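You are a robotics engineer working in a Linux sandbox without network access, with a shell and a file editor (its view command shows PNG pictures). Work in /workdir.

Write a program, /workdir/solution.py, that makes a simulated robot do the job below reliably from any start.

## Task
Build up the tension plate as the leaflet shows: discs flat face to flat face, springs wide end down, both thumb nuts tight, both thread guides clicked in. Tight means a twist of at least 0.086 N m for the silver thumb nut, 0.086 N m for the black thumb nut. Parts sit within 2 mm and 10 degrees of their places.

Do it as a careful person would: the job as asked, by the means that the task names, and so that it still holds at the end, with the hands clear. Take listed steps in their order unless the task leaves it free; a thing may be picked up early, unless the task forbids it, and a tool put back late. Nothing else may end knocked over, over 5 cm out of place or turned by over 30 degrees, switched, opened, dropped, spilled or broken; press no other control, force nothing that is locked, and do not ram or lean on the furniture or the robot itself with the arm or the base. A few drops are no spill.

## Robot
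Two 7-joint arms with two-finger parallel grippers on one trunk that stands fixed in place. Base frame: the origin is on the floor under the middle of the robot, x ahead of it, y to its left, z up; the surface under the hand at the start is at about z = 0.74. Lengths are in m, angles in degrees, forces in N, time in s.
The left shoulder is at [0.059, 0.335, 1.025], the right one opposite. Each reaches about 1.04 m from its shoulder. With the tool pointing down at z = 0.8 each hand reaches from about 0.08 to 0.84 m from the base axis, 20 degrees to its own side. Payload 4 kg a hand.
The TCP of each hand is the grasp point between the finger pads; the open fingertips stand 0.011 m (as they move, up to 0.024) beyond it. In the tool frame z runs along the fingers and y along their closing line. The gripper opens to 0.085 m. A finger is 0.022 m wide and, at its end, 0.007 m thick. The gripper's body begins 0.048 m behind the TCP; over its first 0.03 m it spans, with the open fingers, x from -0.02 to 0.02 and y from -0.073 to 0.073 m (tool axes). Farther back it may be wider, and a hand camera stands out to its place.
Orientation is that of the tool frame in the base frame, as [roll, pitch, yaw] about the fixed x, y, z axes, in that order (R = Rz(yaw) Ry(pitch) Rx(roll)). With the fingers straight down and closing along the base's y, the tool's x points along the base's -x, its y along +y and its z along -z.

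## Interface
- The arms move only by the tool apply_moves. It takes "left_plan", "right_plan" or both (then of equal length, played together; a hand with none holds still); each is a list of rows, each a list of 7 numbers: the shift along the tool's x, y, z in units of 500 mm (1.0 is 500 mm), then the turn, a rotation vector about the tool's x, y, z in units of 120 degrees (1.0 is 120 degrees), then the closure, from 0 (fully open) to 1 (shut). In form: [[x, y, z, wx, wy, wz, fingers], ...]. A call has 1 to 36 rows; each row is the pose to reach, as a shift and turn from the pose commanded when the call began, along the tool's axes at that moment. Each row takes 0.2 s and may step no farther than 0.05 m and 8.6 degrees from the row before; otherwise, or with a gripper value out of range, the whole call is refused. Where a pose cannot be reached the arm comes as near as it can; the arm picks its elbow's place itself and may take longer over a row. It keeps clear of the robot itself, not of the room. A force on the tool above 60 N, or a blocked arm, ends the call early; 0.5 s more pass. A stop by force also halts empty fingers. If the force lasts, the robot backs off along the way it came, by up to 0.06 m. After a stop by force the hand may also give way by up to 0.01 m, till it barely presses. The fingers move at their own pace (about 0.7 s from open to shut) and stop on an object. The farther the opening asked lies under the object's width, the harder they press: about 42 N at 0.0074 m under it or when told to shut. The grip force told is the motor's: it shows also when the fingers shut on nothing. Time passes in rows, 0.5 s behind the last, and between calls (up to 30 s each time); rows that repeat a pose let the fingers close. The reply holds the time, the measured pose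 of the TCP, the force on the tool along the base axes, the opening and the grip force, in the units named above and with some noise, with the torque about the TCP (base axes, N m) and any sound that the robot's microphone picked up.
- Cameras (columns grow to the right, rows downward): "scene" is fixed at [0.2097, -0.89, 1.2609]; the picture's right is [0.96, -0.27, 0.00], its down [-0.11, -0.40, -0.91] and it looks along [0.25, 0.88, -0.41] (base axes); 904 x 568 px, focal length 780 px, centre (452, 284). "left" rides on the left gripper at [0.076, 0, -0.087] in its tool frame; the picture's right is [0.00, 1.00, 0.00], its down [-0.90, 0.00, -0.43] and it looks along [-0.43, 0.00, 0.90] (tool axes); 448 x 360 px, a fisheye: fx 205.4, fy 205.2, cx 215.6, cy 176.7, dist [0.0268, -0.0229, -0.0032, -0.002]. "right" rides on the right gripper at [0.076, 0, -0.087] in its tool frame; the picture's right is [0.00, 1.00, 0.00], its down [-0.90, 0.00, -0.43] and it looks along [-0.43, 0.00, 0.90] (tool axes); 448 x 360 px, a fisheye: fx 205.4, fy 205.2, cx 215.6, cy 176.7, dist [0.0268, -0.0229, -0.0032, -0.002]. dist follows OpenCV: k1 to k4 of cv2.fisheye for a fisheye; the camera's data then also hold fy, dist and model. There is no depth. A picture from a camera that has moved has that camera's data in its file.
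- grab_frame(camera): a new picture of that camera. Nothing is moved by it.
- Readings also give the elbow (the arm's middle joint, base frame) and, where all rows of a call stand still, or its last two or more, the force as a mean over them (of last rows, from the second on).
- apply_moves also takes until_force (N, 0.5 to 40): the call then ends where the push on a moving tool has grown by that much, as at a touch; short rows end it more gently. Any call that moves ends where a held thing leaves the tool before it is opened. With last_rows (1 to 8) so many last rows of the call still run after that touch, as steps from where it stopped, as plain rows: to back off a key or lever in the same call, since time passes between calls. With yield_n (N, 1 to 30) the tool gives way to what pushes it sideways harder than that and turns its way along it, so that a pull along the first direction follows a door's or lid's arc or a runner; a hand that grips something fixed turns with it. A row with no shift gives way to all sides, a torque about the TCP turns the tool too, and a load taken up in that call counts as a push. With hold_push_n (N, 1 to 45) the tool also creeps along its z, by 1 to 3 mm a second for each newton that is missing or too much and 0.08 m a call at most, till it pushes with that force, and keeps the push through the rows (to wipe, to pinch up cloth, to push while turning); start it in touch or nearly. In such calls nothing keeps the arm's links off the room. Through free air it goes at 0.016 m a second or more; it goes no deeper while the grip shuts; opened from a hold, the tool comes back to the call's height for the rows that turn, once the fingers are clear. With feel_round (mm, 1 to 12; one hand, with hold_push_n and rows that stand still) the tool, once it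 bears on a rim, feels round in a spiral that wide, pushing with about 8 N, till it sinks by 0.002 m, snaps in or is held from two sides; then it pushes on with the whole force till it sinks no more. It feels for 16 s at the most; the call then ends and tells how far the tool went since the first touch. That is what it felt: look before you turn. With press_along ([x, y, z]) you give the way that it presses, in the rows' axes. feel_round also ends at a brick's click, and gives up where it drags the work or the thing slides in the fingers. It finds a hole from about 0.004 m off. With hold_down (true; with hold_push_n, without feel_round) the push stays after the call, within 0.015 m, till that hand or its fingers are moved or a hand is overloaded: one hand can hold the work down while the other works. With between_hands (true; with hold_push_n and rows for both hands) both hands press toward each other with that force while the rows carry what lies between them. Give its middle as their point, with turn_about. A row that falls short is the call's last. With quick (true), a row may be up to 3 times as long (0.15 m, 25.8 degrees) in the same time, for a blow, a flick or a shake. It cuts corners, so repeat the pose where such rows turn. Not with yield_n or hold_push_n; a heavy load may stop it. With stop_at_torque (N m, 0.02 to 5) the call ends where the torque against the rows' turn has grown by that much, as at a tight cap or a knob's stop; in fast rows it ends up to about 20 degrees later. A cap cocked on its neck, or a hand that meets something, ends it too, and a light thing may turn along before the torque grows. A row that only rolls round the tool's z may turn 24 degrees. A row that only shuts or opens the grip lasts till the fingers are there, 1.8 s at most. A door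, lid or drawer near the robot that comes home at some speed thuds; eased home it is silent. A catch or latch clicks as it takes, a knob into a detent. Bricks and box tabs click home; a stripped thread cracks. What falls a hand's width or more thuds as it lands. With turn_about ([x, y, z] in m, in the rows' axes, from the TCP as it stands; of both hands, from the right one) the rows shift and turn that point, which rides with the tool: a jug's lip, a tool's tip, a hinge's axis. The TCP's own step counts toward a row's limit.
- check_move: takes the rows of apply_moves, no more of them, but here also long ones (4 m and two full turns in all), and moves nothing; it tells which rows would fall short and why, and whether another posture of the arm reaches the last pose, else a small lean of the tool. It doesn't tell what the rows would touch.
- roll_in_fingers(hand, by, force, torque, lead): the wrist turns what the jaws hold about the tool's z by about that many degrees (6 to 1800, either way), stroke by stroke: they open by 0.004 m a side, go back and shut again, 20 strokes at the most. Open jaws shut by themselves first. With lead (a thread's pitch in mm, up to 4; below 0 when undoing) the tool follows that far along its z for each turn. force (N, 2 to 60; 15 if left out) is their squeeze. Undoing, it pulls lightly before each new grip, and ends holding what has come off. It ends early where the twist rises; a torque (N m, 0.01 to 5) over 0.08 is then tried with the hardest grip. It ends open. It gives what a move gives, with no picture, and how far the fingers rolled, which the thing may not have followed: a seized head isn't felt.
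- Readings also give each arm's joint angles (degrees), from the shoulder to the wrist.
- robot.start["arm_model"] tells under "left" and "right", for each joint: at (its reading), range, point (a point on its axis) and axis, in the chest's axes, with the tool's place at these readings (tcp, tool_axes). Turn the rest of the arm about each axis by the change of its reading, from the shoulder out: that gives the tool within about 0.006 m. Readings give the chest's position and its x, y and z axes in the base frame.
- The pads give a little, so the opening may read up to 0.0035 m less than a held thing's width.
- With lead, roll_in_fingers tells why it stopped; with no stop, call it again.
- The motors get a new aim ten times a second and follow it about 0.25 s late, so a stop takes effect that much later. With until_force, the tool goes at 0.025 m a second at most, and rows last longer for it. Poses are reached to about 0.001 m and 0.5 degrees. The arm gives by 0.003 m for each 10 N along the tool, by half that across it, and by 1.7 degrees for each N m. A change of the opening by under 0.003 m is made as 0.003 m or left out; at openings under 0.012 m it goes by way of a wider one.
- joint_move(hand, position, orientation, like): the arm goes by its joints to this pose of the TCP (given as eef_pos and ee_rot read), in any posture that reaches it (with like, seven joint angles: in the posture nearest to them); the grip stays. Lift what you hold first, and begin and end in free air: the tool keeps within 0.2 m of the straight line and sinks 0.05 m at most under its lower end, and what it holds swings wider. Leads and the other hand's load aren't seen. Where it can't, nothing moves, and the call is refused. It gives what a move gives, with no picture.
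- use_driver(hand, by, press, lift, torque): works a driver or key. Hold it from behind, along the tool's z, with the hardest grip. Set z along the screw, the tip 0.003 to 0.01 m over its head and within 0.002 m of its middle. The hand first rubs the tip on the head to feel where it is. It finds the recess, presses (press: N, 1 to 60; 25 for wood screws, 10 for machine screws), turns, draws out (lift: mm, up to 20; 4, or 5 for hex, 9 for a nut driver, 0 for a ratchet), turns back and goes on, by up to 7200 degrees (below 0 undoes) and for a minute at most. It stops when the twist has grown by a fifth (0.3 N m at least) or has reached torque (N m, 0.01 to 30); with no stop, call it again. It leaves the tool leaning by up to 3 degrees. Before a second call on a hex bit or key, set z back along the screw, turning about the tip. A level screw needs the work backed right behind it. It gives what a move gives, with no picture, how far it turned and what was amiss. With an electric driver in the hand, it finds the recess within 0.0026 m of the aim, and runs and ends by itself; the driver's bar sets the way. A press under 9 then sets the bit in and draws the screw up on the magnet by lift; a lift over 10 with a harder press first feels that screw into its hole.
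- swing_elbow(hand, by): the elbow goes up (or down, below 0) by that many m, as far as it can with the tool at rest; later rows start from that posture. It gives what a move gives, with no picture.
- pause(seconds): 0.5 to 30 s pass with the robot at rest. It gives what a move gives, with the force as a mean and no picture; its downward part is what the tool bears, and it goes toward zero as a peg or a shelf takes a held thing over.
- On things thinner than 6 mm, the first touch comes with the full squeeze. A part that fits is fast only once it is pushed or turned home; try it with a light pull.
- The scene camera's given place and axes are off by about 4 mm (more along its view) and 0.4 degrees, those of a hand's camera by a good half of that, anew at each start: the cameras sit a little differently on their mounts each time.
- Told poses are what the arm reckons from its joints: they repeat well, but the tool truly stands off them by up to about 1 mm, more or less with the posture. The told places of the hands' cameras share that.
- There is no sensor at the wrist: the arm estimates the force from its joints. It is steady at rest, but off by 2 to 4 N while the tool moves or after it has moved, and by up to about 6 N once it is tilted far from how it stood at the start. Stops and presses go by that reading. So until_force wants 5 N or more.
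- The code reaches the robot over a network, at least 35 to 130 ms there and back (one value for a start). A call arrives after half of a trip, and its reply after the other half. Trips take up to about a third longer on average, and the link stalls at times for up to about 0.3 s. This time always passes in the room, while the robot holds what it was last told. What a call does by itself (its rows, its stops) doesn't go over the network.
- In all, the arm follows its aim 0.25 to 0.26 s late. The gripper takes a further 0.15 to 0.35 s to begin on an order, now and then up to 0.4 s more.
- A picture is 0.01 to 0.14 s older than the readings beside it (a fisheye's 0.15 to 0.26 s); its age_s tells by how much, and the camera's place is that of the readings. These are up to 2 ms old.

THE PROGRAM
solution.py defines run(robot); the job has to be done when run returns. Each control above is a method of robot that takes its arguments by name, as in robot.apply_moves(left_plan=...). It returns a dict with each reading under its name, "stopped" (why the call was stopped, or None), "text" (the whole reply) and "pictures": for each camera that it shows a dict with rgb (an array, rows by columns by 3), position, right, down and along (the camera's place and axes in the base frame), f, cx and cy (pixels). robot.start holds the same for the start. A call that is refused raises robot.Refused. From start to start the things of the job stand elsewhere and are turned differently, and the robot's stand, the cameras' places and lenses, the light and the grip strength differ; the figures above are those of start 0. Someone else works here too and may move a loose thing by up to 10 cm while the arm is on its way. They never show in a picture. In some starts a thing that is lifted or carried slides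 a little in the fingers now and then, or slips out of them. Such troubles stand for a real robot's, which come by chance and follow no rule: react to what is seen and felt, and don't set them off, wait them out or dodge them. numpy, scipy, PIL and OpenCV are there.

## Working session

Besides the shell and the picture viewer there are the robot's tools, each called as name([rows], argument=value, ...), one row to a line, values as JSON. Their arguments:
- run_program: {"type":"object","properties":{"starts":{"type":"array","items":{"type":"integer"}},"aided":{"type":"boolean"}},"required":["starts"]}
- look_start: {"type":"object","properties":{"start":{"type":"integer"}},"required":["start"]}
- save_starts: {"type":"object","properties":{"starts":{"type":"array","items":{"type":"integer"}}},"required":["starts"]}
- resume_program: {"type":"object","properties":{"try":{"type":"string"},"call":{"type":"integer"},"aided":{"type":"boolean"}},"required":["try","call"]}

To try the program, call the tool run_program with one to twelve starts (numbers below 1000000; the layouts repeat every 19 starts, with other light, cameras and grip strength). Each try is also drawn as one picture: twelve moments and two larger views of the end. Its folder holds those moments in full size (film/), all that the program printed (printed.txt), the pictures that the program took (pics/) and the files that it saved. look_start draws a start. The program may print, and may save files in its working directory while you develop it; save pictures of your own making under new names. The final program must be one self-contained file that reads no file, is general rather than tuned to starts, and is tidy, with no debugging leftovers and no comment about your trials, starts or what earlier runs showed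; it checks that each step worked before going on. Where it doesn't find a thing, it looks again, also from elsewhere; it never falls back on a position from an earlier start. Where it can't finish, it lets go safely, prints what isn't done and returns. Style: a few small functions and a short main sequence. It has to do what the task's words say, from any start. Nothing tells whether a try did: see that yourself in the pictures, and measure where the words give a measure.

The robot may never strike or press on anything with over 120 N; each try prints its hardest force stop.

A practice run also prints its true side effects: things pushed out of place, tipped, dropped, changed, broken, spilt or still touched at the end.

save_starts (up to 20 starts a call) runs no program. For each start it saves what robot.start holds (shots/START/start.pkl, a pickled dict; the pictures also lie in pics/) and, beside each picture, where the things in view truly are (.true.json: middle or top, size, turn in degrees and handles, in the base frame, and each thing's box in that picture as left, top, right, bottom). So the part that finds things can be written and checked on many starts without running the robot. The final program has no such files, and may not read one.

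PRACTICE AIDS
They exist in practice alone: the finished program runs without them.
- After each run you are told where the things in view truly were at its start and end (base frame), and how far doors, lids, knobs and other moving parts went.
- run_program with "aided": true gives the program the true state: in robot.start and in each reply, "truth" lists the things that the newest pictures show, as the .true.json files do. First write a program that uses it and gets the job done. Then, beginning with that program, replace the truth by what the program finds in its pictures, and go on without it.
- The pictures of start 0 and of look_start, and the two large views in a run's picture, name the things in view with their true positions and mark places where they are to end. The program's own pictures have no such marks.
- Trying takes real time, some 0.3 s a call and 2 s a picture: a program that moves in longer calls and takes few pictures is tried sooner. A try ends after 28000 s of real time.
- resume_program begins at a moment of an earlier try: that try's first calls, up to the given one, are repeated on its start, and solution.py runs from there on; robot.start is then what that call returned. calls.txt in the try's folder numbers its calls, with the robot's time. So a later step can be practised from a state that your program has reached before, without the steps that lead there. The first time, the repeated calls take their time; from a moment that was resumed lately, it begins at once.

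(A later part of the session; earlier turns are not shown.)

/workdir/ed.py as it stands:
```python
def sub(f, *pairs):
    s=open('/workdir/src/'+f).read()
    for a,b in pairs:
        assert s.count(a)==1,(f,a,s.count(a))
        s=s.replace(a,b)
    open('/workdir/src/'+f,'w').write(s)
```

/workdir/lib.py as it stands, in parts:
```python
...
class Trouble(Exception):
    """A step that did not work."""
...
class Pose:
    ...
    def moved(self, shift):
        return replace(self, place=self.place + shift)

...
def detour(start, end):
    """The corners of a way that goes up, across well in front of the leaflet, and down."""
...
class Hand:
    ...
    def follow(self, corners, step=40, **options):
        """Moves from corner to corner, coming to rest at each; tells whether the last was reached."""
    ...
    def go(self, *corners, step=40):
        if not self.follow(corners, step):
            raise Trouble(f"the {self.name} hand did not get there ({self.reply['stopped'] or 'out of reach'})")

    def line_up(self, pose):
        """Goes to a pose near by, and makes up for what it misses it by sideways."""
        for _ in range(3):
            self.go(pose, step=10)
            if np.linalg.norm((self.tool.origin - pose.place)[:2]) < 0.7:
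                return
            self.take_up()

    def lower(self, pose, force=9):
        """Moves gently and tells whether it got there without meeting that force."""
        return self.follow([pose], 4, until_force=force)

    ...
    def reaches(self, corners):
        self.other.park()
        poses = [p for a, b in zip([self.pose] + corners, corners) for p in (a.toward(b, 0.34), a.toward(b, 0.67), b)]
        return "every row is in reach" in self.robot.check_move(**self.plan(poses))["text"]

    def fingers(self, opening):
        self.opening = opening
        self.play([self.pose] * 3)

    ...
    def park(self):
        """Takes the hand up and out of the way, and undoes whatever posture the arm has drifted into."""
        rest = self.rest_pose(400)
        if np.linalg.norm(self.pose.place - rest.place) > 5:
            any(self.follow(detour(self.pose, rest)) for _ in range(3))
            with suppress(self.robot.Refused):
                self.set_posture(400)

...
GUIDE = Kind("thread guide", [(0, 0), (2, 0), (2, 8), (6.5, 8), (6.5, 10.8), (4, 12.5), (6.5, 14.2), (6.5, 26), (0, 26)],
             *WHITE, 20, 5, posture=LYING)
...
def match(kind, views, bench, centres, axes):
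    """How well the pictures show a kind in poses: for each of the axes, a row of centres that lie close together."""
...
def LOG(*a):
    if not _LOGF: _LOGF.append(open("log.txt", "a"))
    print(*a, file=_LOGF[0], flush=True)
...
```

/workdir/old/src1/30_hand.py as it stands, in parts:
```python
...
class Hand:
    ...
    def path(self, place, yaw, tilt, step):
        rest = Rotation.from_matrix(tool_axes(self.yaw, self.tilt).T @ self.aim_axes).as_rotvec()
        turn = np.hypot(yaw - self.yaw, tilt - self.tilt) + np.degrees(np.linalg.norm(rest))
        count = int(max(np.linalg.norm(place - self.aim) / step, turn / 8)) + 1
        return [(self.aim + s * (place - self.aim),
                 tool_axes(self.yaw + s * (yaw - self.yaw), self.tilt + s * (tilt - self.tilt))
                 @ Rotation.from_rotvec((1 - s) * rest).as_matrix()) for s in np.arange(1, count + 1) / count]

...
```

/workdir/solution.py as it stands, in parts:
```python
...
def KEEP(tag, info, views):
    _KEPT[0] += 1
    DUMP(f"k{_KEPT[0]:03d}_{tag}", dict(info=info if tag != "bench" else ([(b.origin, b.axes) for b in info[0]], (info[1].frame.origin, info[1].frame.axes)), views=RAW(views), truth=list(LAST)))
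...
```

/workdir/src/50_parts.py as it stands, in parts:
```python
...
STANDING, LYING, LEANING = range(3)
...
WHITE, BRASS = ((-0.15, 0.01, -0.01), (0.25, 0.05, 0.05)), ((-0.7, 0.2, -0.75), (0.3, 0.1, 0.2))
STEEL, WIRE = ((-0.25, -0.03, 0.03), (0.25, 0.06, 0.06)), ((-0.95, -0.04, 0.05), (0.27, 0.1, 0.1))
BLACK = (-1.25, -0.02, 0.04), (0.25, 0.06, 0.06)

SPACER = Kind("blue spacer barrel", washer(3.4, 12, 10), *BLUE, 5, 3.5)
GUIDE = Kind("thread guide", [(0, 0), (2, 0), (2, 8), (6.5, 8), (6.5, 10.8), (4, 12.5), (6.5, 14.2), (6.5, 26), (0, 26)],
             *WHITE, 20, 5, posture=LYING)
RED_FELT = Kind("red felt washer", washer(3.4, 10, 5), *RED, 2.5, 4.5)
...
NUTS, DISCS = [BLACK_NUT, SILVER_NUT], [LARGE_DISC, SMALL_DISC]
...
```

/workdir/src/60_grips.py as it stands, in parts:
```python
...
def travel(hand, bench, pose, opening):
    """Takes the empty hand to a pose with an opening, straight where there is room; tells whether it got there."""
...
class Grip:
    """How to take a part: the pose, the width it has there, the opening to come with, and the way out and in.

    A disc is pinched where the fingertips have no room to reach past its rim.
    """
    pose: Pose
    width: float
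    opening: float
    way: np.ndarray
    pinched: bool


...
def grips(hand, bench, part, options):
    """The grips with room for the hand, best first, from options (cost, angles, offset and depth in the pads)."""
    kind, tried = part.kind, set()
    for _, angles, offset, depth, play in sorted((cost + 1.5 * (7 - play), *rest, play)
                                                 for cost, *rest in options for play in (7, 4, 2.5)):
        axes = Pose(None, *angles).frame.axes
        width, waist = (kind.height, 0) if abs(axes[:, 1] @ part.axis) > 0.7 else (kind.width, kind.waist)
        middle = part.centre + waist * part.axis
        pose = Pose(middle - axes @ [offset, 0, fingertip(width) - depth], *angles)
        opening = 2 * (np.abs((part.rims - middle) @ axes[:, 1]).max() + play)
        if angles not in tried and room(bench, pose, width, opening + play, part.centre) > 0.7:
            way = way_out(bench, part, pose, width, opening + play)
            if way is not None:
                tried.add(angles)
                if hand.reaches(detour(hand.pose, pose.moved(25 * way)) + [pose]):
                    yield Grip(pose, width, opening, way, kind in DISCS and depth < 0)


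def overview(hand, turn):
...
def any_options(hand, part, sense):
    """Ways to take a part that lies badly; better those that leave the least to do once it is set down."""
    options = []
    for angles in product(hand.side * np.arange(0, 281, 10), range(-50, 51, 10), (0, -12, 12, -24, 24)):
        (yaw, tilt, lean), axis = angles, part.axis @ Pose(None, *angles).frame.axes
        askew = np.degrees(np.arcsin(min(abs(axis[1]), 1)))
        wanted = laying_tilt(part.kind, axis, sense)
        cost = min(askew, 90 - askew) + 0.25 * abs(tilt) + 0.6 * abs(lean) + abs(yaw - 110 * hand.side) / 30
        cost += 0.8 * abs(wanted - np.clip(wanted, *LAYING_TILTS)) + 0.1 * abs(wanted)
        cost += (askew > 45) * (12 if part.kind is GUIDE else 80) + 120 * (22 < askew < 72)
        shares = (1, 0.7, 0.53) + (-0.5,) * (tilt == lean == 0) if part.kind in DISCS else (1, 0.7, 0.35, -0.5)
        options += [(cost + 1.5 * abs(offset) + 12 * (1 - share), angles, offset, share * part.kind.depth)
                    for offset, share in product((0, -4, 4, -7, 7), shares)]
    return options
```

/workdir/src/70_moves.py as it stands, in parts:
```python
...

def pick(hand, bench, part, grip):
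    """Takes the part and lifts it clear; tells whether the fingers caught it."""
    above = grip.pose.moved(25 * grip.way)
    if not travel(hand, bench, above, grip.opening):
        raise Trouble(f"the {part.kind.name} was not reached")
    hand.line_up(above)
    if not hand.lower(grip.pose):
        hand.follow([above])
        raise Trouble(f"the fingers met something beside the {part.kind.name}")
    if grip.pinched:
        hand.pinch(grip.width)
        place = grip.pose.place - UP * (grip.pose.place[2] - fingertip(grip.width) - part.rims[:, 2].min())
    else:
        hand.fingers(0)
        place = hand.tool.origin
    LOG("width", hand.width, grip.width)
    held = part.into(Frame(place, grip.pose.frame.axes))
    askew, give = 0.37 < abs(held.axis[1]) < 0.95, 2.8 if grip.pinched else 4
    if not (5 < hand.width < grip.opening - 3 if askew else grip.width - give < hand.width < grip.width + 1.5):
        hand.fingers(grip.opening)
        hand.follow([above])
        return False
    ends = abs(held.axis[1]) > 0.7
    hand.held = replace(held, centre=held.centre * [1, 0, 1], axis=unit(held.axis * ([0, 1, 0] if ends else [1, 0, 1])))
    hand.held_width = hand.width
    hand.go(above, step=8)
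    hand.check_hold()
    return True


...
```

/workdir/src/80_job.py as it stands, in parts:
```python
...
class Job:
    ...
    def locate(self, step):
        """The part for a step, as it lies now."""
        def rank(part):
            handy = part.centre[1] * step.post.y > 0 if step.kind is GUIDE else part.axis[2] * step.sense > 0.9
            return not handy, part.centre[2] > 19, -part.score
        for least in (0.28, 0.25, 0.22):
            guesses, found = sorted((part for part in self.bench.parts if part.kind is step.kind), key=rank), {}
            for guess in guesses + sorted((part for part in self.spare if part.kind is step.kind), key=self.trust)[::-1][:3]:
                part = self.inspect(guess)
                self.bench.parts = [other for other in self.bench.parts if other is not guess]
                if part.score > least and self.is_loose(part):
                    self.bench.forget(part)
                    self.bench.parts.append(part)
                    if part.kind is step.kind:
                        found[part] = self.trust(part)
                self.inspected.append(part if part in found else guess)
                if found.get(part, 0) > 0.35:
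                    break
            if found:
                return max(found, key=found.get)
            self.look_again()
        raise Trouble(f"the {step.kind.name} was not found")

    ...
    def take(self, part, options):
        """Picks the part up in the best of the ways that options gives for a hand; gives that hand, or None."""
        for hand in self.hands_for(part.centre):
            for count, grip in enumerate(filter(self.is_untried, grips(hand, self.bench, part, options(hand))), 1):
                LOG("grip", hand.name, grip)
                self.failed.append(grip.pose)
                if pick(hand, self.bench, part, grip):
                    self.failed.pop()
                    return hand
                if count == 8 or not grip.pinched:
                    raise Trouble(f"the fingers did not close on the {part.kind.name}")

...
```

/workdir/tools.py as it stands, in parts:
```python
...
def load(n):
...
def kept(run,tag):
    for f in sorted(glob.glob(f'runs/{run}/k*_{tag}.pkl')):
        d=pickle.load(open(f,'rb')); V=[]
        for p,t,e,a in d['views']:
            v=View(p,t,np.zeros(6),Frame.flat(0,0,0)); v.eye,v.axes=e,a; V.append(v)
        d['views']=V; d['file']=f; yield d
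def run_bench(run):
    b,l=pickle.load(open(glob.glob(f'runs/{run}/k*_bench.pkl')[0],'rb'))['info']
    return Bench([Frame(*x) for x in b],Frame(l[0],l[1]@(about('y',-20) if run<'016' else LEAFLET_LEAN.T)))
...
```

```bash
cd /workdir && cat t39.py; echo ------; cat t40.py; echo ------; cat t43.py; echo -----; cat t23.py; cat st.sh; cat sh.sh; cat ed.py; nproc
```

```text
from tools import *
import os
lib.LOG=lambda *a:None
mode=sys.argv[1]
if 'g' in mode:
    ef=lib.edge_field; C0=float(sys.argv[2]); 
    lib.edge_field=lambda im: ef(np.float32(30*np.log(np.maximum(im,0)+C0)))
out=[]
TR={}
for run in sorted(glob.glob('runs/03[68]_*')):
    run=run[5:]; n=int(run.split('start')[1])%19; B=run_bench(run)
    if n not in TR: TR[n]=[(t['name'],t['c']) for t in load(n)['truth']]
    k=0
    for d in kept(run,'close'):
        name,g,c,a,s=d['info']
        true=any(nm==name and np.linalg.norm(p[:2]-c[:2])<5 for nm,p in TR[n])
        other=any(nm!=name and np.linalg.norm(p[:2]-c[:2])<12 for nm,p in TR[n])
        if s>0.55 or (not true and (s>0.34 or other)): continue
        k+=1
        if k>14: break
        p=fit_any(KIND[name],d['views'],B,c*[1,1,1],6)
        out.append((run,name,true,c,s,p.centre,p.axis,p.score,min(B.top.gap(p.rims).min(),B.floors[1].gap(p.rims).min(),B.leaflet.gap(p.rims).min())))
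pickle.dump(out,open(f'/tmp/ev_{"".join(sys.argv[1:])}.pkl','wb'))
------
import pickle,numpy as np,sys
np.set_printoptions(precision=1,suppress=True)
S=[pickle.load(open(f'/tmp/ev_{m}.pkl','rb')) for m in sys.argv[1:]]
import collections
G=collections.defaultdict(list)
for r in zip(*S): G[r[0][1],r[0][2]].append([a[7] for a in r])
for k,v in sorted(G.items()):
    v=np.array(v); print(k,len(v),*[np.percentile(c,[0,25,50,100]).round(2).tolist() for c in v.T])
for r in zip(*S):
    a=r[0]
    if (a[2] and a[7]<.33) or (not a[2] and max(b[7] for b in r)>.2): print(a[0],a[1][:14],a[2],a[5],*[f'{b[7]:.2f}' for b in r])
------
from tools import *
lib.LOG=lambda *a:None
ims=[]
for run,xy in (('039_start93',(13.9,-138.3)),('039_start93',(-99.6,-2.9)),('039_start76',(37.2,-44))):
    B=run_bench(run); best=None
    for d in kept(run,'close'):
        n,g,c,a,s=d['info']
        if np.linalg.norm(c[:2]-xy)<1.5 and (best is None or s<best['info'][4]): best=d
    d=best; n,g,c,a,s=d['info']
    P=Part(KIND[n],c,a); row=[draw(v,P,r=30,k=4,txt=f'{match(P.kind,[v],B,c[None,None],a[None])[0,0]:.2f} {s:.2f}') for v in d['views']]
    t=GUIDE.spread; GUIDE.spread=(99,99,99); print(s,match(GUIDE,d['views'],B,c[None,None],a[None])[0,0]); GUIDE.spread=t
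    ims+=row+[row[0]*0]*(4-len(row))
save('/tmp/o.png',tile(ims[:16],4))
-----
from tools import *
class R: 
    Refused=Exception
for n in map(int,sys.argv[1:]):
    d=scene(n); J=Job.__new__(Job); J.bench=d['bench']; J.todo=list(STEPS); J.inspected=[]; t0=time.time()
    J.take_stock(d['views']+d['cal']); out=[]
    for t in d['parts']:
        k=KIND[t['name']]; near=lambda p:p.kind is k and np.linalg.norm(p.centre[:2]-t['c'][:2])<9
        c=[p for p in J.bench.parts if near(p)]; sp=[p for p in J.spare if p.kind is k]
        if c:
            if c[0].score<.4: out.append(f'{k.name} {c[0].score:.2f}')
        else: out.append(f'!!{k.name} spare '+' '.join('*'*int(near(p))+f'{p.score:.2f}' for p in sp[:6]))
    F=[f'{p.kind.name}{p.centre.round()}{p.score:.2f}' for p in J.bench.parts if not any(t['name']==p.kind.name and np.linalg.norm(p.centre[:2]-t['c'][:2])<9 for t in d['parts'])]
    print(n,f'{time.time()-t0:.0f}s',' | '.join(out),'FALSE' if F else '',*F,'sparemax',f'{max([p.score for p in J.spare],default=0):.2f}',flush=True)
#!/bin/bash
# usage: st.sh NNN : one-line-per-event summary of a run
for d in $(ls -d runs/$1_* | sort -V); do
echo "${d#runs/}: $(grep -c '^post' $d/log.txt) posts, $(grep -c '^restage' $d/log.txt) restage, $(grep -c '^felt' $d/log.txt) felt, $(grep -c '^inspect' $d/log.txt) insp, $(ls $d | grep -c again) again, $(grep -c 'out of reach,' $d/log.txt) short, $(grep -c thud $d/log.txt) thud, t=$(grep -o '^#[0-9]* t=[0-9]*' $d/log.txt | tail -1) $(grep END $d/log.txt | cut -c1-13)"
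grep -E '^TROUBLE|Error' $d/log.txt | cut -c1-130 | sed 's/^/      /'
done
#!/bin/bash
# usage: sh.sh RUN [width] : compact non-call log
grep -v -E '^#.*look|^stock|^calib|^peg|^plate|^leaflet|^restage' runs/$1/log.txt | awk '!/^#/ || /heard|left the tool|force on the tool (rose|above|exceed)|blocked/' | sed -E 's/np.(float|int)64//g; s/array//g; s/; the commanded pose.*//; s/ j \[[^]]*\]//; s/([0-9]\.[0-9])[0-9]{1,}/\1/g; s/ +/ /g; s/Grip\(pose=Pose\(place=//; s/, width=.*opening=/ o/; s/, way=.*pinched=/ /; s/^(#[0-9]*) t=.*\] w /\1 w /; s/[()]//g; s/\[ /[/g; s/ \]/]/g' | cut -c1-${2:-150}
def sub(f, *pairs):
    s=open('/workdir/src/'+f).read()
    for a,b in pairs:
        assert s.count(a)==1,(f,a,s.count(a))
        s=s.replace(a,b)
    open('/workdir/src/'+f,'w').write(s)
2
```

```bash
cd /workdir && cat > t44.py <<'EOF'
from tools import *
lib.LOG=lambda *a:None
TR={}; rows=[]
for run in sorted(glob.glob('runs/03[689]_*')):
    run=run[5:]; n=int(run.split('start')[1])%19; B=None
    if n not in TR: TR[n]=[(t['name'],t['c']) for t in load(n)['truth']]
    for d in kept(run,'close'):
        name,g,c,a,s=d['info']
        if name!='thread guide': continue
        B=B or run_bench(run)
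        true=any(nm==name and np.linalg.norm(p[:2]-c[:2])<5 for nm,p in TR[n])
        sc=[]
        for sp in ((99,99,99),(0.25,.05,.05),(0.25,99,99),(0.4,.05,.05),(0.4,.07,.07),(0.5,.07,.07)):
            GUIDE.spread=sp; sc.append(match(GUIDE,d['views'],B,c[None,None],a[None])[0,0])
        if not true or sc[1]<0.42: print(run,true,c.round(),f'{s:.2f}',np.round(sc,2))
EOF
python3 t44.py 2>&1 | tail -70
```

```text
038_start75 False [ 90. 180.   6.] 0.11 [-0.25 -0.25 -0.25 -0.25 -0.25 -0.25]
038_start75 False [  46. -173.   12.] 0.09 [0.1  0.09 0.1  0.09 0.09 0.09]
038_start75 False [-32.  98.  11.] 0.14 [0.18 0.18 0.18 0.18 0.18 0.18]
039_start60 True [-34.  74.  14.] 0.39 [0.4  0.39 0.4  0.4  0.4  0.4 ]
039_start60 False [-97.  -1.   6.] 0.43 [0.44 0.43 0.43 0.43 0.43 0.43]
039_start62 False [-113.   20.    6.] 0.47 [0.49 0.47 0.47 0.48 0.48 0.48]
039_start62 False [-128.    8.    6.] 0.43 [0.45 0.43 0.43 0.44 0.44 0.44]
039_start63 True [-179.  -15.    6.] 0.38 [0.38 0.38 0.38 0.38 0.38 0.38]
039_start66 True [-137.  -31.    6.] 0.42 [0.42 0.42 0.42 0.42 0.42 0.42]
039_start66 False [-100.    1.    6.] 0.49 [0.51 0.49 0.5  0.5  0.5  0.5 ]
039_start67 True [-183. -203.    6.] 0.40 [0.41 0.4  0.4  0.41 0.41 0.41]
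039_start67 False [-97.   0.   6.] 0.43 [0.44 0.43 0.43 0.44 0.44 0.44]
039_start67 False [-100.   -1.    6.] 0.44 [0.45 0.44 0.45 0.44 0.45 0.45]
039_start76 True [ 37. -44.  14.] 0.30 [0.41 0.3  0.38 0.32 0.36 0.36]
039_start76 True [ 37. -44.  14.] 0.31 [0.41 0.31 0.39 0.32 0.36 0.37]
039_start76 False [-121.   11.    6.] 0.49 [0.52 0.49 0.51 0.5  0.51 0.51]
039_start76 True [ 37. -44.  14.] 0.27 [0.41 0.27 0.38 0.29 0.34 0.35]
039_start76 False [ -43. -122.   16.] 0.04 [0.12 0.04 0.11 0.05 0.08 0.08]
039_start76 False [ 47. 360.   6.] 0.15 [0.16 0.15 0.16 0.15 0.15 0.15]
039_start76 False [ 43. 387.   6.] 0.18 [0.21 0.18 0.2  0.18 0.2  0.2 ]
039_start76 True [ 37. -44.  14.] 0.22 [0.41 0.22 0.38 0.24 0.32 0.32]
039_start76 False [ 2. 35. 36.] 0.14 [0.13 0.11 0.13 0.11 0.12 0.12]
039_start76 False [-14.  29.  40.] 0.12 [0.13 0.12 0.13 0.12 0.13 0.13]
039_start76 False [ 92. 202.   6.] 0.17 [0.17 0.17 0.17 0.17 0.17 0.17]
039_start76 False [ 92. 203.   6.] 0.17 [0.17 0.17 0.17 0.17 0.17 0.17]
039_start76 True [ 38. -44.  14.] 0.25 [0.39 0.25 0.38 0.26 0.32 0.32]
039_start76 False [-32.  97.  12.] 0.15 [0.2  0.19 0.2  0.19 0.2  0.2 ]
039_start76 False [-19. -13.  36.] 0.03 [ 0.01 -0.13 -0.   -0.12 -0.06 -0.06]
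039_start76 False [-123.   11.    6.] 0.55 [0.58 0.55 0.57 0.56 0.57 0.57]
039_start87 True [83. -0.  6.] 0.35 [0.37 0.35 0.37 0.35 0.36 0.36]
039_start87 True [ 153. -248.    6.] 0.36 [0.37 0.36 0.36 0.36 0.36 0.36]
039_start87 False [-139.  -21.    6.] 0.51 [0.52 0.51 0.52 0.51 0.52 0.52]
039_start87 False [80.  8.  6.] 0.43 [0.43 0.43 0.43 0.43 0.43 0.43]
039_start87 False [83.  9.  6.] 0.39 [0.39 0.39 0.39 0.39 0.39 0.39]
039_start87 False [-85. 223.  22.] 0.69 [0.12 0.11 0.11 0.11 0.11 0.12]
039_start87 False [ -85. -259.   22.] 0.66 [0.11 0.1  0.1  0.1  0.1  0.1 ]
039_start87 False [117. 295.   7.] 0.61 [0.31 0.18 0.25 0.22 0.25 0.26]
039_start87 False [79.  6. 13.] 0.40 [0.45 0.44 0.44 0.44 0.44 0.45]
039_start87 False [-192.  231.    6.] 0.18 [0.21 0.18 0.21 0.18 0.19 0.19]
039_start87 False [ -85. -258.   22.] 0.43 [0.14 0.13 0.13 0.14 0.14 0.14]
039_start87 False [ 84. 194.   6.] 0.14 [0.14 0.14 0.14 0.14 0.14 0.14]
039_start87 False [84. 12.  6.] 0.38 [0.38 0.38 0.38 0.38 0.38 0.38]
039_start87 False [117. 295.   7.] 0.62 [0.46 0.31 0.38 0.35 0.39 0.4 ]
039_start87 False [ -85. -259.   22.] 0.67 [0.16 0.15 0.15 0.15 0.15 0.16]
039_start87 False [117. 294.   7.] 0.57 [0.29 0.16 0.23 0.2  0.23 0.24]
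039_start87 False [-141.  -18.    6.] 0.39 [0.41 0.39 0.41 0.39 0.4  0.4 ]
039_start91 True [ 29. 395.   6.] 0.40 [0.42 0.4  0.41 0.41 0.42 0.42]
039_start93 True [  14. -138.    6.] 0.30 [0.4  0.3  0.4  0.3  0.35 0.35]
039_start93 True [  14. -138.    6.] 0.29 [0.38 0.29 0.38 0.29 0.34 0.34]
039_start93 False [-100.   -1.    6.] 0.44 [0.46 0.44 0.45 0.45 0.45 0.45]
039_start93 True [  14. -138.    6.] 0.29 [0.37 0.29 0.37 0.29 0.33 0.33]
039_start93 False [-158. -205.   22.] 0.63 [0.1  0.04 0.1  0.04 0.07 0.07]
039_start93 False [-62.  62.   6.] 0.17 [0.18 0.17 0.18 0.17 0.17 0.17]
039_start93 False [-59.  90.   6.] 0.15 [0.16 0.15 0.15 0.15 0.15 0.15]
039_start93 False [-100.   -3.    6.] 0.28 [0.37 0.28 0.37 0.28 0.32 0.32]
039_start93 False [-158. -204.   22.] 0.63 [0.09 0.03 0.09 0.03 0.06 0.06]
039_start93 False [-18. -23.  40.] 0.12 [0.15 0.12 0.14 0.13 0.14 0.14]
039_start93 False [ 93. 246.   7.] 0.51 [0.37 0.19 0.3  0.24 0.29 0.3 ]
039_start93 False [-100.   -3.    6.] 0.31 [0.41 0.31 0.41 0.31 0.36 0.36]
039_start93 False [-158. -205.   22.] 0.66 [0.09 0.05 0.09 0.05 0.07 0.07]
039_start93 False [ 87. 185.   6.] 0.15 [0.15 0.15 0.15 0.15 0.15 0.15]
039_start93 False [-1. 38. 47.] 0.13 [0.17 0.17 0.17 0.17 0.17 0.17]
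039_start94 True [-83. -31.   6.] 0.25 [0.26 0.25 0.26 0.25 0.25 0.25]
039_start94 True [167. 267.   6.] 0.41 [0.42 0.41 0.42 0.41 0.41 0.41]
039_start94 False [-99.   1.   6.] 0.48 [0.5  0.48 0.48 0.49 0.49 0.49]
039_start94 False [  0. -11.  40.] 0.09 [0.1  0.09 0.1  0.09 0.1  0.1 ]
039_start94 False [72. 41.  6.] 0.12 [0.14 0.12 0.13 0.13 0.13 0.13]
039_start94 False [ 90. 189.   6.] 0.17 [0.17 0.17 0.17 0.17 0.17 0.17]
039_start94 False [-118.   36.    6.] 0.40 [0.42 0.4  0.41 0.41 0.41 0.41]
039_start94 False [-90.  -9.   6.] 0.47 [0.49 0.47 0.49 0.47 0.48 0.48]
```

```bash
cd /workdir && cat > /tmp/e.py <<'EOF'
import sys; sys.path.insert(0,'/workdir')
from ed import sub
sub('50_parts.py',
('''BLACK = (-1.25, -0.02, 0.04), (0.25, 0.06, 0.06)
''','''BLACK, CERAMIC = ((-1.25, -0.02, 0.04), (0.25, 0.06, 0.06)), ((-0.15, 0.01, -0.01), (0.35, 0.07, 0.07))
'''),
('*WHITE, 20, 5, posture=LYING','*CERAMIC, 20, 5, posture=LYING'))
sub('80_job.py',('(0.28, 0.25, 0.22)','(0.28, 0.24, 0.2)'),
('''                if pick(hand, self.bench, part, grip):
                    self.failed.pop()
                    return hand
                if count == 8 or not grip.pinched:
''','''                reached = approach(hand, self.bench, part, grip)
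                if reached and pick(hand, part, grip):
                    self.failed.pop()
                    return hand
                if count == 8 or (reached and not grip.pinched):
'''))
sub('60_grips.py',
('''        shares = (1, 0.7, 0.53) + (-0.5,) * (tilt == lean == 0) if part.kind in DISCS else (1, 0.7, 0.35, -0.5)
        options += [(cost + 1.5 * abs(offset) + 12 * (1 - share), angles, offset, share * part.kind.depth)
                    for offset, share in product((0, -4, 4, -7, 7), shares)]
''','''        shares = {1: 0, 0.7: 3.6, 0.35: 7.8, -0.5: 30}
        if part.kind in DISCS:
            shares = {1: 0, 0.7: 3.6, 0.53: 5.6, **({-0.5: 18} if tilt == lean == 0 else {})}
        options += [(cost + 1.5 * abs(offset) + shallow, angles, offset, share * part.kind.depth)
                    for offset, (share, shallow) in product((0, -4, 4, -7, 7), shares.items())]
'''))
sub('70_moves.py',
('''def pick(hand, bench, part, grip):
    """Takes the part and lifts it clear; tells whether the fingers caught it."""
    above = grip.pose.moved(25 * grip.way)
    if not travel(hand, bench, above, grip.opening):
        raise Trouble(f"the {part.kind.name} was not reached")
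    hand.line_up(above)
    if not hand.lower(grip.pose):
        hand.follow([above])
        raise Trouble(f"the fingers met something beside the {part.kind.name}")
''','''def approach(hand, bench, part, grip):
    """Brings the open fingers round the part; tells whether the arm reaches there."""
    if over := travel(hand, bench, grip.above, grip.opening):
        hand.line_up(grip.above)
        if hand.lower(grip.pose):
            return True
    touched = hand.reply["stopped"]
    if over:
        hand.follow([grip.above])
    if touched:
        raise Trouble(f"the hand met something on its way to the {part.kind.name}")
    LOG("SHORT")
    hand.park()
    return False


def pick(hand, part, grip):
    """Shuts the fingers round the part and lifts it clear; tells whether they caught it."""
'''),
('''        hand.fingers(grip.opening)
        hand.follow([above])
''','''        hand.fingers(grip.opening)
        hand.follow([grip.above])
'''),
('hand.go(above, step=8)','hand.go(grip.above, step=8)'))
sub('60_grips.py',
('''    """How to take a part: the pose, the width it has there, the opening to come with, and the way out and in.
''','''    """How to take a part: the pose, the width it has there, the opening to come with, and the pose to come from.
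'''),
('''    way: np.ndarray
''','''    above: Pose
'''),
('''                tried.add(angles)
                if hand.reaches(detour(hand.pose, pose.moved(25 * way)) + [pose]):
                    yield Grip(pose, width, opening, way, kind in DISCS and depth < 0)
''','''                tried.add(angles)
                above = pose.moved(25 * way)
                if hand.reaches(detour(hand.pose, above) + [pose]):
                    yield Grip(pose, width, opening, above, kind in DISCS and depth < 0)
'''))
EOF
python3 /tmp/e.py && ./build.sh && grep -n "\.way" src/*; grep -h -B1 -A1 "TROUBLE.*\(not reached\|met something\)" runs/039_*/log.txt | cut -c1-420; sed -i 's/s\/, way=.\*pinched=\/ \//s\/, above=.*pinched=\/ \//' sh.sh; cat sh.sh
```

```text
#668 t=1185.3 apply l n=5  [0.2466, 0.4328, 0.7914] [179.9, -9.9, -70.1] F [1.1, -1.8, -2.7] w 0.028 0.1 j [-91, 69, -90, 144, 74, 64, 20] 
TROUBLE the fingers met something beside the small beehive spring
#669 t=1187.3 apply l n=7  [0.2469, 0.4324, 0.8797] [179.9, -10.0, -69.6] F [0.0, -0.4, -1.7] w 0.028 0.1 j [-98, 60, -107, 137, 52, 70, 31] 
--
#790 t=1310.9 apply l n=10  [0.2321, 0.4671, 0.7906] [179.5, 0.5, -86.6] F [2.7, 0.1, -1.0] w 0.0285 0.1 j [-87, 62, -86, 145, 76, 66, 32] left hand out of reach, approached as far as the arm can: row 2 (row 2: joint 4 at its end (1 is at the shoulder); short by 0.006 m and 4.0 degrees)
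TROUBLE the small beehive spring was not reached
#791 t=1313.0 apply l n=7  [0.2326, 0.4671, 0.8802] [179.2, 0.4, -86.7] F [2.0, 0.9, -2.8] w 0.0285 0.2 j [-97, 53, -104, 137, 55, 73, 47] 
--
#522 t=1107.9 apply l n=5  [0.5398, -0.045, 0.7982] [179.4, 50.2, 179.6] F [-2.2, 0.0, -6.7] w 0.0273 0.1 j [91, 65, 54, 108, 47, -1, 63] 
TROUBLE the fingers met something beside the thread guide
#523 t=1113.3 apply l n=24  [0.3616, 0.2627, 0.963] [-180.0, -0.1, -166.1] F [-0.2, -1.5, -4.0] w 0.0273 0.1 j [5, 6, -8, 116, 1, 57, 153] 
--
#1057 t=2392.9 apply l n=6  [0.2338, 0.1972, 0.7906] [179.5, 0.4, -89.7] F [0.0, -0.9, -3.2] w 0.0345 0.0 j [-12, 62, -86, 145, 76, 65, -39] left hand out of reach, approached as far as the arm can: row 1 (row 1: joint 4 at its end (1 is at the shoulder); short by 0.003 m and 1.0 degrees)
TROUBLE the silver thumb nut was not reached
#1058 t=2394.9 apply l n=7  [0.2336, 0.197, 0.8794] [179.5, 0.4, -89.7] F [-2.0, -0.7, -3.4] w 0.0345 0.0 j [-22, 54, -104, 138, 54, 72, -25] 
#!/bin/bash
# usage: sh.sh RUN [width] : compact non-call log
grep -v -E '^#.*look|^stock|^calib|^peg|^plate|^leaflet|^restage' runs/$1/log.txt | awk '!/^#/ || /heard|left the tool|force on the tool (rose|above|exceed)|blocked/' | sed -E 's/np.(float|int)64//g; s/array//g; s/; the commanded pose.*//; s/ j \[[^]]*\]//; s/([0-9]\.[0-9])[0-9]{1,}/\1/g; s/ +/ /g; s/Grip\(pose=Pose\(place=//; s/, width=.*opening=/ o/; s/, above=.*pinched=/ /; s/^(#[0-9]*) t=.*\] w /\1 w /; s/[()]//g; s/\[ /[/g; s/ \]/]/g' | cut -c1-${2:-150}
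```

```bash
cd /workdir && (python3 t23.py 0 1 2 3 4 5 6 7 8 9 > /tmp/a.txt 2>&1 & python3 t23.py 10 11 12 13 14 15 16 17 18 > /tmp/b.txt 2>&1; wait; cat /tmp/a.txt /tmp/b.txt | cut -c1-260)
```

```text
0 11s thread guide 0.33 | thread guide 0.35  sparemax 0.17
1 10s   sparemax 0.35
2 13s thread guide 0.37  sparemax 0.35
3 15s thread guide 0.32  sparemax 0.25
4 19s   sparemax 0.37
5 17s thread guide 0.34 | black thumb nut 0.36 | thread guide 0.31  sparemax 0.40
6 14s   sparemax 0.36
7 13s   sparemax 0.32
8 12s thread guide 0.35  sparemax 0.21
9 12s   sparemax 0.36
10 11s thread guide 0.24  sparemax 0.27
11 10s thread guide 0.38  sparemax 0.25
12 11s   sparemax 0.40
13 15s thread guide 0.33 | thread guide 0.31  sparemax 0.40
14 12s   sparemax 0.42
15 14s !!large beehive spring spare *0.20 0.17 0.16 FALSE large beehive spring[45. 79. 16.]0.32 sparemax 0.31
16 10s   sparemax 0.33
17 19s silver thumb nut 0.37 | thread guide 0.32  sparemax 0.28
18 18s !!black thumb nut spare *0.16  sparemax 0.32
```

```bash
cd /workdir && cat > final.sh <<'EOF'
#!/bin/bash
# the final build: src without its LOG and KEEP lines
cd /workdir; cat src/*.py | grep -v -E '^\s*(LOG|KEEP)\(' | sed -e :a -e '/^\n*$/{$d;N;ba' -e '}' > solution.py; python3 -c "import solution"; wc -l solution.py; grep -n -E 'LOG|KEEP' solution.py
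EOF
chmod +x final.sh; ./final.sh; awk 'length>120' solution.py | wc -l; awk 'length>130' solution.py | wc -l; python3 -m pyflakes solution.py 2>&1 | head; which black ruff pycodestyle pylint; awk 'length>120 {print FILENAME":"FNR": "$0}' src/*.py | grep -v -E 'LOG\(|KEEP\(' | cut -c5-
```

```text
1529 solution.py
54
9
python3.13: No module named pyflakes
10_base.py:84:         lines = [np.linspace(a, b, int(np.abs(b - a).max() / 8) + 2) for a, b in combinations(corners, 2) if (a != b).sum() == 1]
30_hand.py:24:         return np.linalg.norm(other.place - self.place), np.linalg.norm([other.yaw - self.yaw, other.tilt - self.tilt, other.lean - self.lean])
30_hand.py:102:         if self.reply["stopped"] or "hold_push_n" in options or "out of reach" in self.reply["text"] or (off > 3 and not gentle):
30_hand.py:107:             self.aim = Frame(goal.origin + share * miss, Rotation.from_rotvec(share * twist, degrees=True).as_matrix() @ goal.axes)
30_hand.py:157:         """Shuts gently with the fingertips pressed down, to catch a rim that lies flat on something, and lifts a little."""
30_hand.py:188:         """Brings the arm into its working posture, this far out to its side; a wrist bent backward is first made straight."""
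40_bench.py:63:                        (range(-140, 200, 4), range(-240, 240, 8), range(-10, 11, 5)), grid([-42, -37, -32], along, [8]), around)
40_bench.py:86:     found = [(view, hole, find_hole(view, hole, reach)) for view in views for hole in grid([0], [RIGHT_HOLE.y, LEFT_HOLE.y], [PLATE_TOP])]
40_bench.py:108:                                (-60, 0, 120, 45, 0), (-60, 0, 130, 135, 0), (-60, 0, 125, 180, 0), (-40, 0, 125, 180, -25),
40_bench.py:129:     return fit_pattern("peg board", views, wood, (range(-200, 130, 10), side * np.arange(60, 480, 12), range(-48, 49, 8)),
40_bench.py:140:                        (range(50, 130, 4), range(-130, 130, 8), range(-12, 13, 3)), on_sheet([18, 24, 74, 81], bars), paper)
40_bench.py:156:         self.pillars += [(x, y, 7, PEG_TOP) for x, y, _ in [*self.pegs, *(board.outer([30, -28, 0]) for board in boards)]]
40_bench.py:169:         return self.relief[(points[..., 0] + 400.5).astype(int).clip(0, 799), (points[..., 1] + 700.5).astype(int).clip(0, 1399)]
50_parts.py:9:     The pads take it at the height of its waist, with their tips at best this deep beyond it. A knurled one shows ribs there.
50_parts.py:21:         self.body = cv2.erode(cv2.fillPoly(np.zeros((400, 200), np.uint8), [np.int32(self.corners * 10 + [0, 200])], 1), None)
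50_parts.py:24:         return lookup(self.body, np.stack([np.hypot(points[..., 0], points[..., 1]) * 10, points[..., 2] * 10 + 200], -1)) > 0
50_parts.py:56:         rows = [[a[np.argsort(-outline[2])[:keep]] for a in outline] + [self.skin(view)] for outline, view in zip(outlines, views)]
50_parts.py:82: GUIDE = Kind("thread guide", [(0, 0), (2, 0), (2, 8), (6.5, 8), (6.5, 10.8), (4, 12.5), (6.5, 14.2), (6.5, 26), (0, 26)],
50_parts.py:114:         return (*self.centre[:2], np.linalg.norm((self.rims - self.centre)[:, :2], axis=1).max() + 1, self.rims[:, 2].max())
50_parts.py:122:         return np.linalg.norm(self.spine[:, None] - other.spine, axis=2).min() < 0.42 * (self.kind.width + other.kind.width)
50_parts.py:151:         edge += np.einsum("nskc,nkc->ns", lookup(view.edges(bench), np.float32(2 * pixels + 0.5)[:, None] + 2 * shifts), normals) / 1000
50_parts.py:176:                      for yaw in np.linspace(0, 360, max(1, round(360 / step * np.sin(np.radians(tilt)))), endpoint=False)])
50_parts.py:180:     """An axis and those a step from it, turned as far as a posture leaves free: not at all, in heading, or in tilt too."""
50_parts.py:189:         centres = resting(part.kind, bench, part.centre + grid(range(-2, 3), range(-2, 3), [0]) * 0.7 / 1.8 ** level, axes)
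50_parts.py:210:     starts = [Part(kind, centres[n, scores[n].argmax()], axes[n], scores[n].max()) for n in np.argsort(-scores.max(1))[:seeds]]
50_parts.py:240:         edges = cv2.resize(view.edges(bench), None, fx=0.5, fy=0.5, interpolation=cv2.INTER_AREA) * view.free[..., None] / 1000
60_grips.py:16:     finger = np.vstack([shell((-10, a, tip - 1), (10, b + 7, tip), 5), shell((-11, a, tip - 30), (11, b + 8.5, tip - 2), 6),
60_grips.py:44:     """Poses with room from which the camera has a place in its picture, each with the way to the camera and its worth."""
60_grips.py:46:     for yaw, (ahead, aside), back in product((90, 45, 135, 180, 0, 225), ((76, 0), (30, 65), (30, -65), (0, 0), (110, 0)), (0, 50)):
60_grips.py:47:         poses = (Pose(place * [1, 1, 0] + about("z", yaw * hand.side) @ [ahead, aside, height] - [back, 0, 0], yaw * hand.side)
60_grips.py:62:         chosen.append(max(options, key=lambda o: o[2] * min([np.linalg.norm(o[1] - other[1]) + 0.1 for other in chosen] + [0.55])))
60_grips.py:143:     return [(tilt, (yaw * hand.side, tilt), offset, depth) for tilt, offset, depth in ((25, 2, 2.2), (33, 4, 2.2), (42, 6, 2.5))]
70_moves.py:24:          Step(LARGE_DISC, 48.5, MAIN, -1), Step(SMALL_DISC, 38.5, PRE, -1), Step(SMALL_DISC, 43, PRE), Step(LARGE_DISC, 53, MAIN),
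70_moves.py:25:          Step(LARGE_SEAT, 55, MAIN), Step(SMALL_SEAT, 45, PRE), Step(SMALL_SPRING, 54.5, PRE), Step(LARGE_SPRING, 66.5, MAIN),
70_moves.py:34:     return straight_options(hand, part, (0,) if part.kind in NUTS + [GUIDE] else (0, -2.5, 2.5)) if upright > 0.99 else []
70_moves.py:82:     """Ways to a pose with the held part, as lists of corners: low ones where there is room, then one above everything."""
70_moves.py:99:     """Takes the held part to a pose by the lowest way from which the hand can go onward; tells whether there was one."""
70_moves.py:121:     places = sorted(grid(range(-170, 41, 10), range(-300, 301, 10), [0]), key=lambda p: np.hypot(p[0] + 100, 1.5 * p[1]))
70_moves.py:133:         return abs(yaw - 90 * hand.side) + 3 * (held.kind is GUIDE) * max(abs((lying - 110 * np.sign(step.post.y)) % 360 - 180), 50)
70_moves.py:134:     for place, yaw in product(islice(free_places(bench), 0, 80, 4), sorted(hand.side * np.arange(0, 271, 15), key=awkward)[:7]):
70_moves.py:138:         if room(bench, pose, width, width + 12) > 0.5 and carry(hand, bench, pose.moved(UP * 20), [pose] + retreat(pose)):
70_moves.py:168:         if all(room(bench, pose, 0, 0) > 0.7 for pose in poses) and hand.reaches(detour(hand.pose, start) + [end] + retreat(end)):
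70_moves.py:177:     """Carries the held part upright to just over its post or hole; gives the pose in which its foot is level with the mouth."""
70_moves.py:185:             if room(bench, level, hand.width, hand.width + 10, mouth) > 4 and carry(hand, bench, above, [low] + retreat(low)):
70_moves.py:219:     pegs = [peg for peg in bench.pegs if peg[1] * hand.side > 0 and not any(map(Part(kind, peg, UP).overlaps, bench.parts))]
70_moves.py:251:     """Starts the nut on its thread without letting go, makes sure by a light pull that it has caught, and tightens it."""
80_job.py:23:         return sorted((hand for hand in self.hands if hand.side * place[1] > -150), key=lambda hand: -hand.side * place[1])
80_job.py:55:             for search in [(bench.pegs, 3, STANDING)] * (kind in ON_PEGS) + [(spots, 8, posture) for posture in postures]:
80_job.py:59:                 spots = [s for s in spots if part.score < 0.55 or np.linalg.norm((s - part.centre)[:2]) > kind.width / 2 + 6]
80_job.py:77:         """What lies at a guessed place, from a close look: a part of the guessed kind, unless another kind fits better."""
80_job.py:87:             fits += [fit_part(kind, views, self.bench, centre, 4, 2, kind.posture) for kind in {step.kind for step in self.todo} - {guess.kind}]
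80_job.py:107:             for guess in guesses + sorted((part for part in self.spare if part.kind is step.kind), key=self.trust)[::-1][:3]:
80_job.py:148:         """Takes the part for a step in the grip that it is fitted with, first laying it down anew where it lies badly."""
80_job.py:179:         before = fit_on_post(step, self.post_views.get(step.post) or look_at_post(hand, self.bench, step.post), self.bench)which: no black in (/usr/local/sbin:/usr/local/bin:/usr/sbin:/usr/bin:/sbin:/bin)
which: no ruff in (/usr/local/sbin:/usr/local/bin:/usr/sbin:/usr/bin:/sbin:/bin)
which: no pycodestyle in (/usr/local/sbin:/usr/local/bin:/usr/sbin:/usr/bin:/sbin:/bin)
which: no pylint in (/usr/local/sbin:/usr/local/bin:/usr/sbin:/usr/bin:/sbin:/bin)
```

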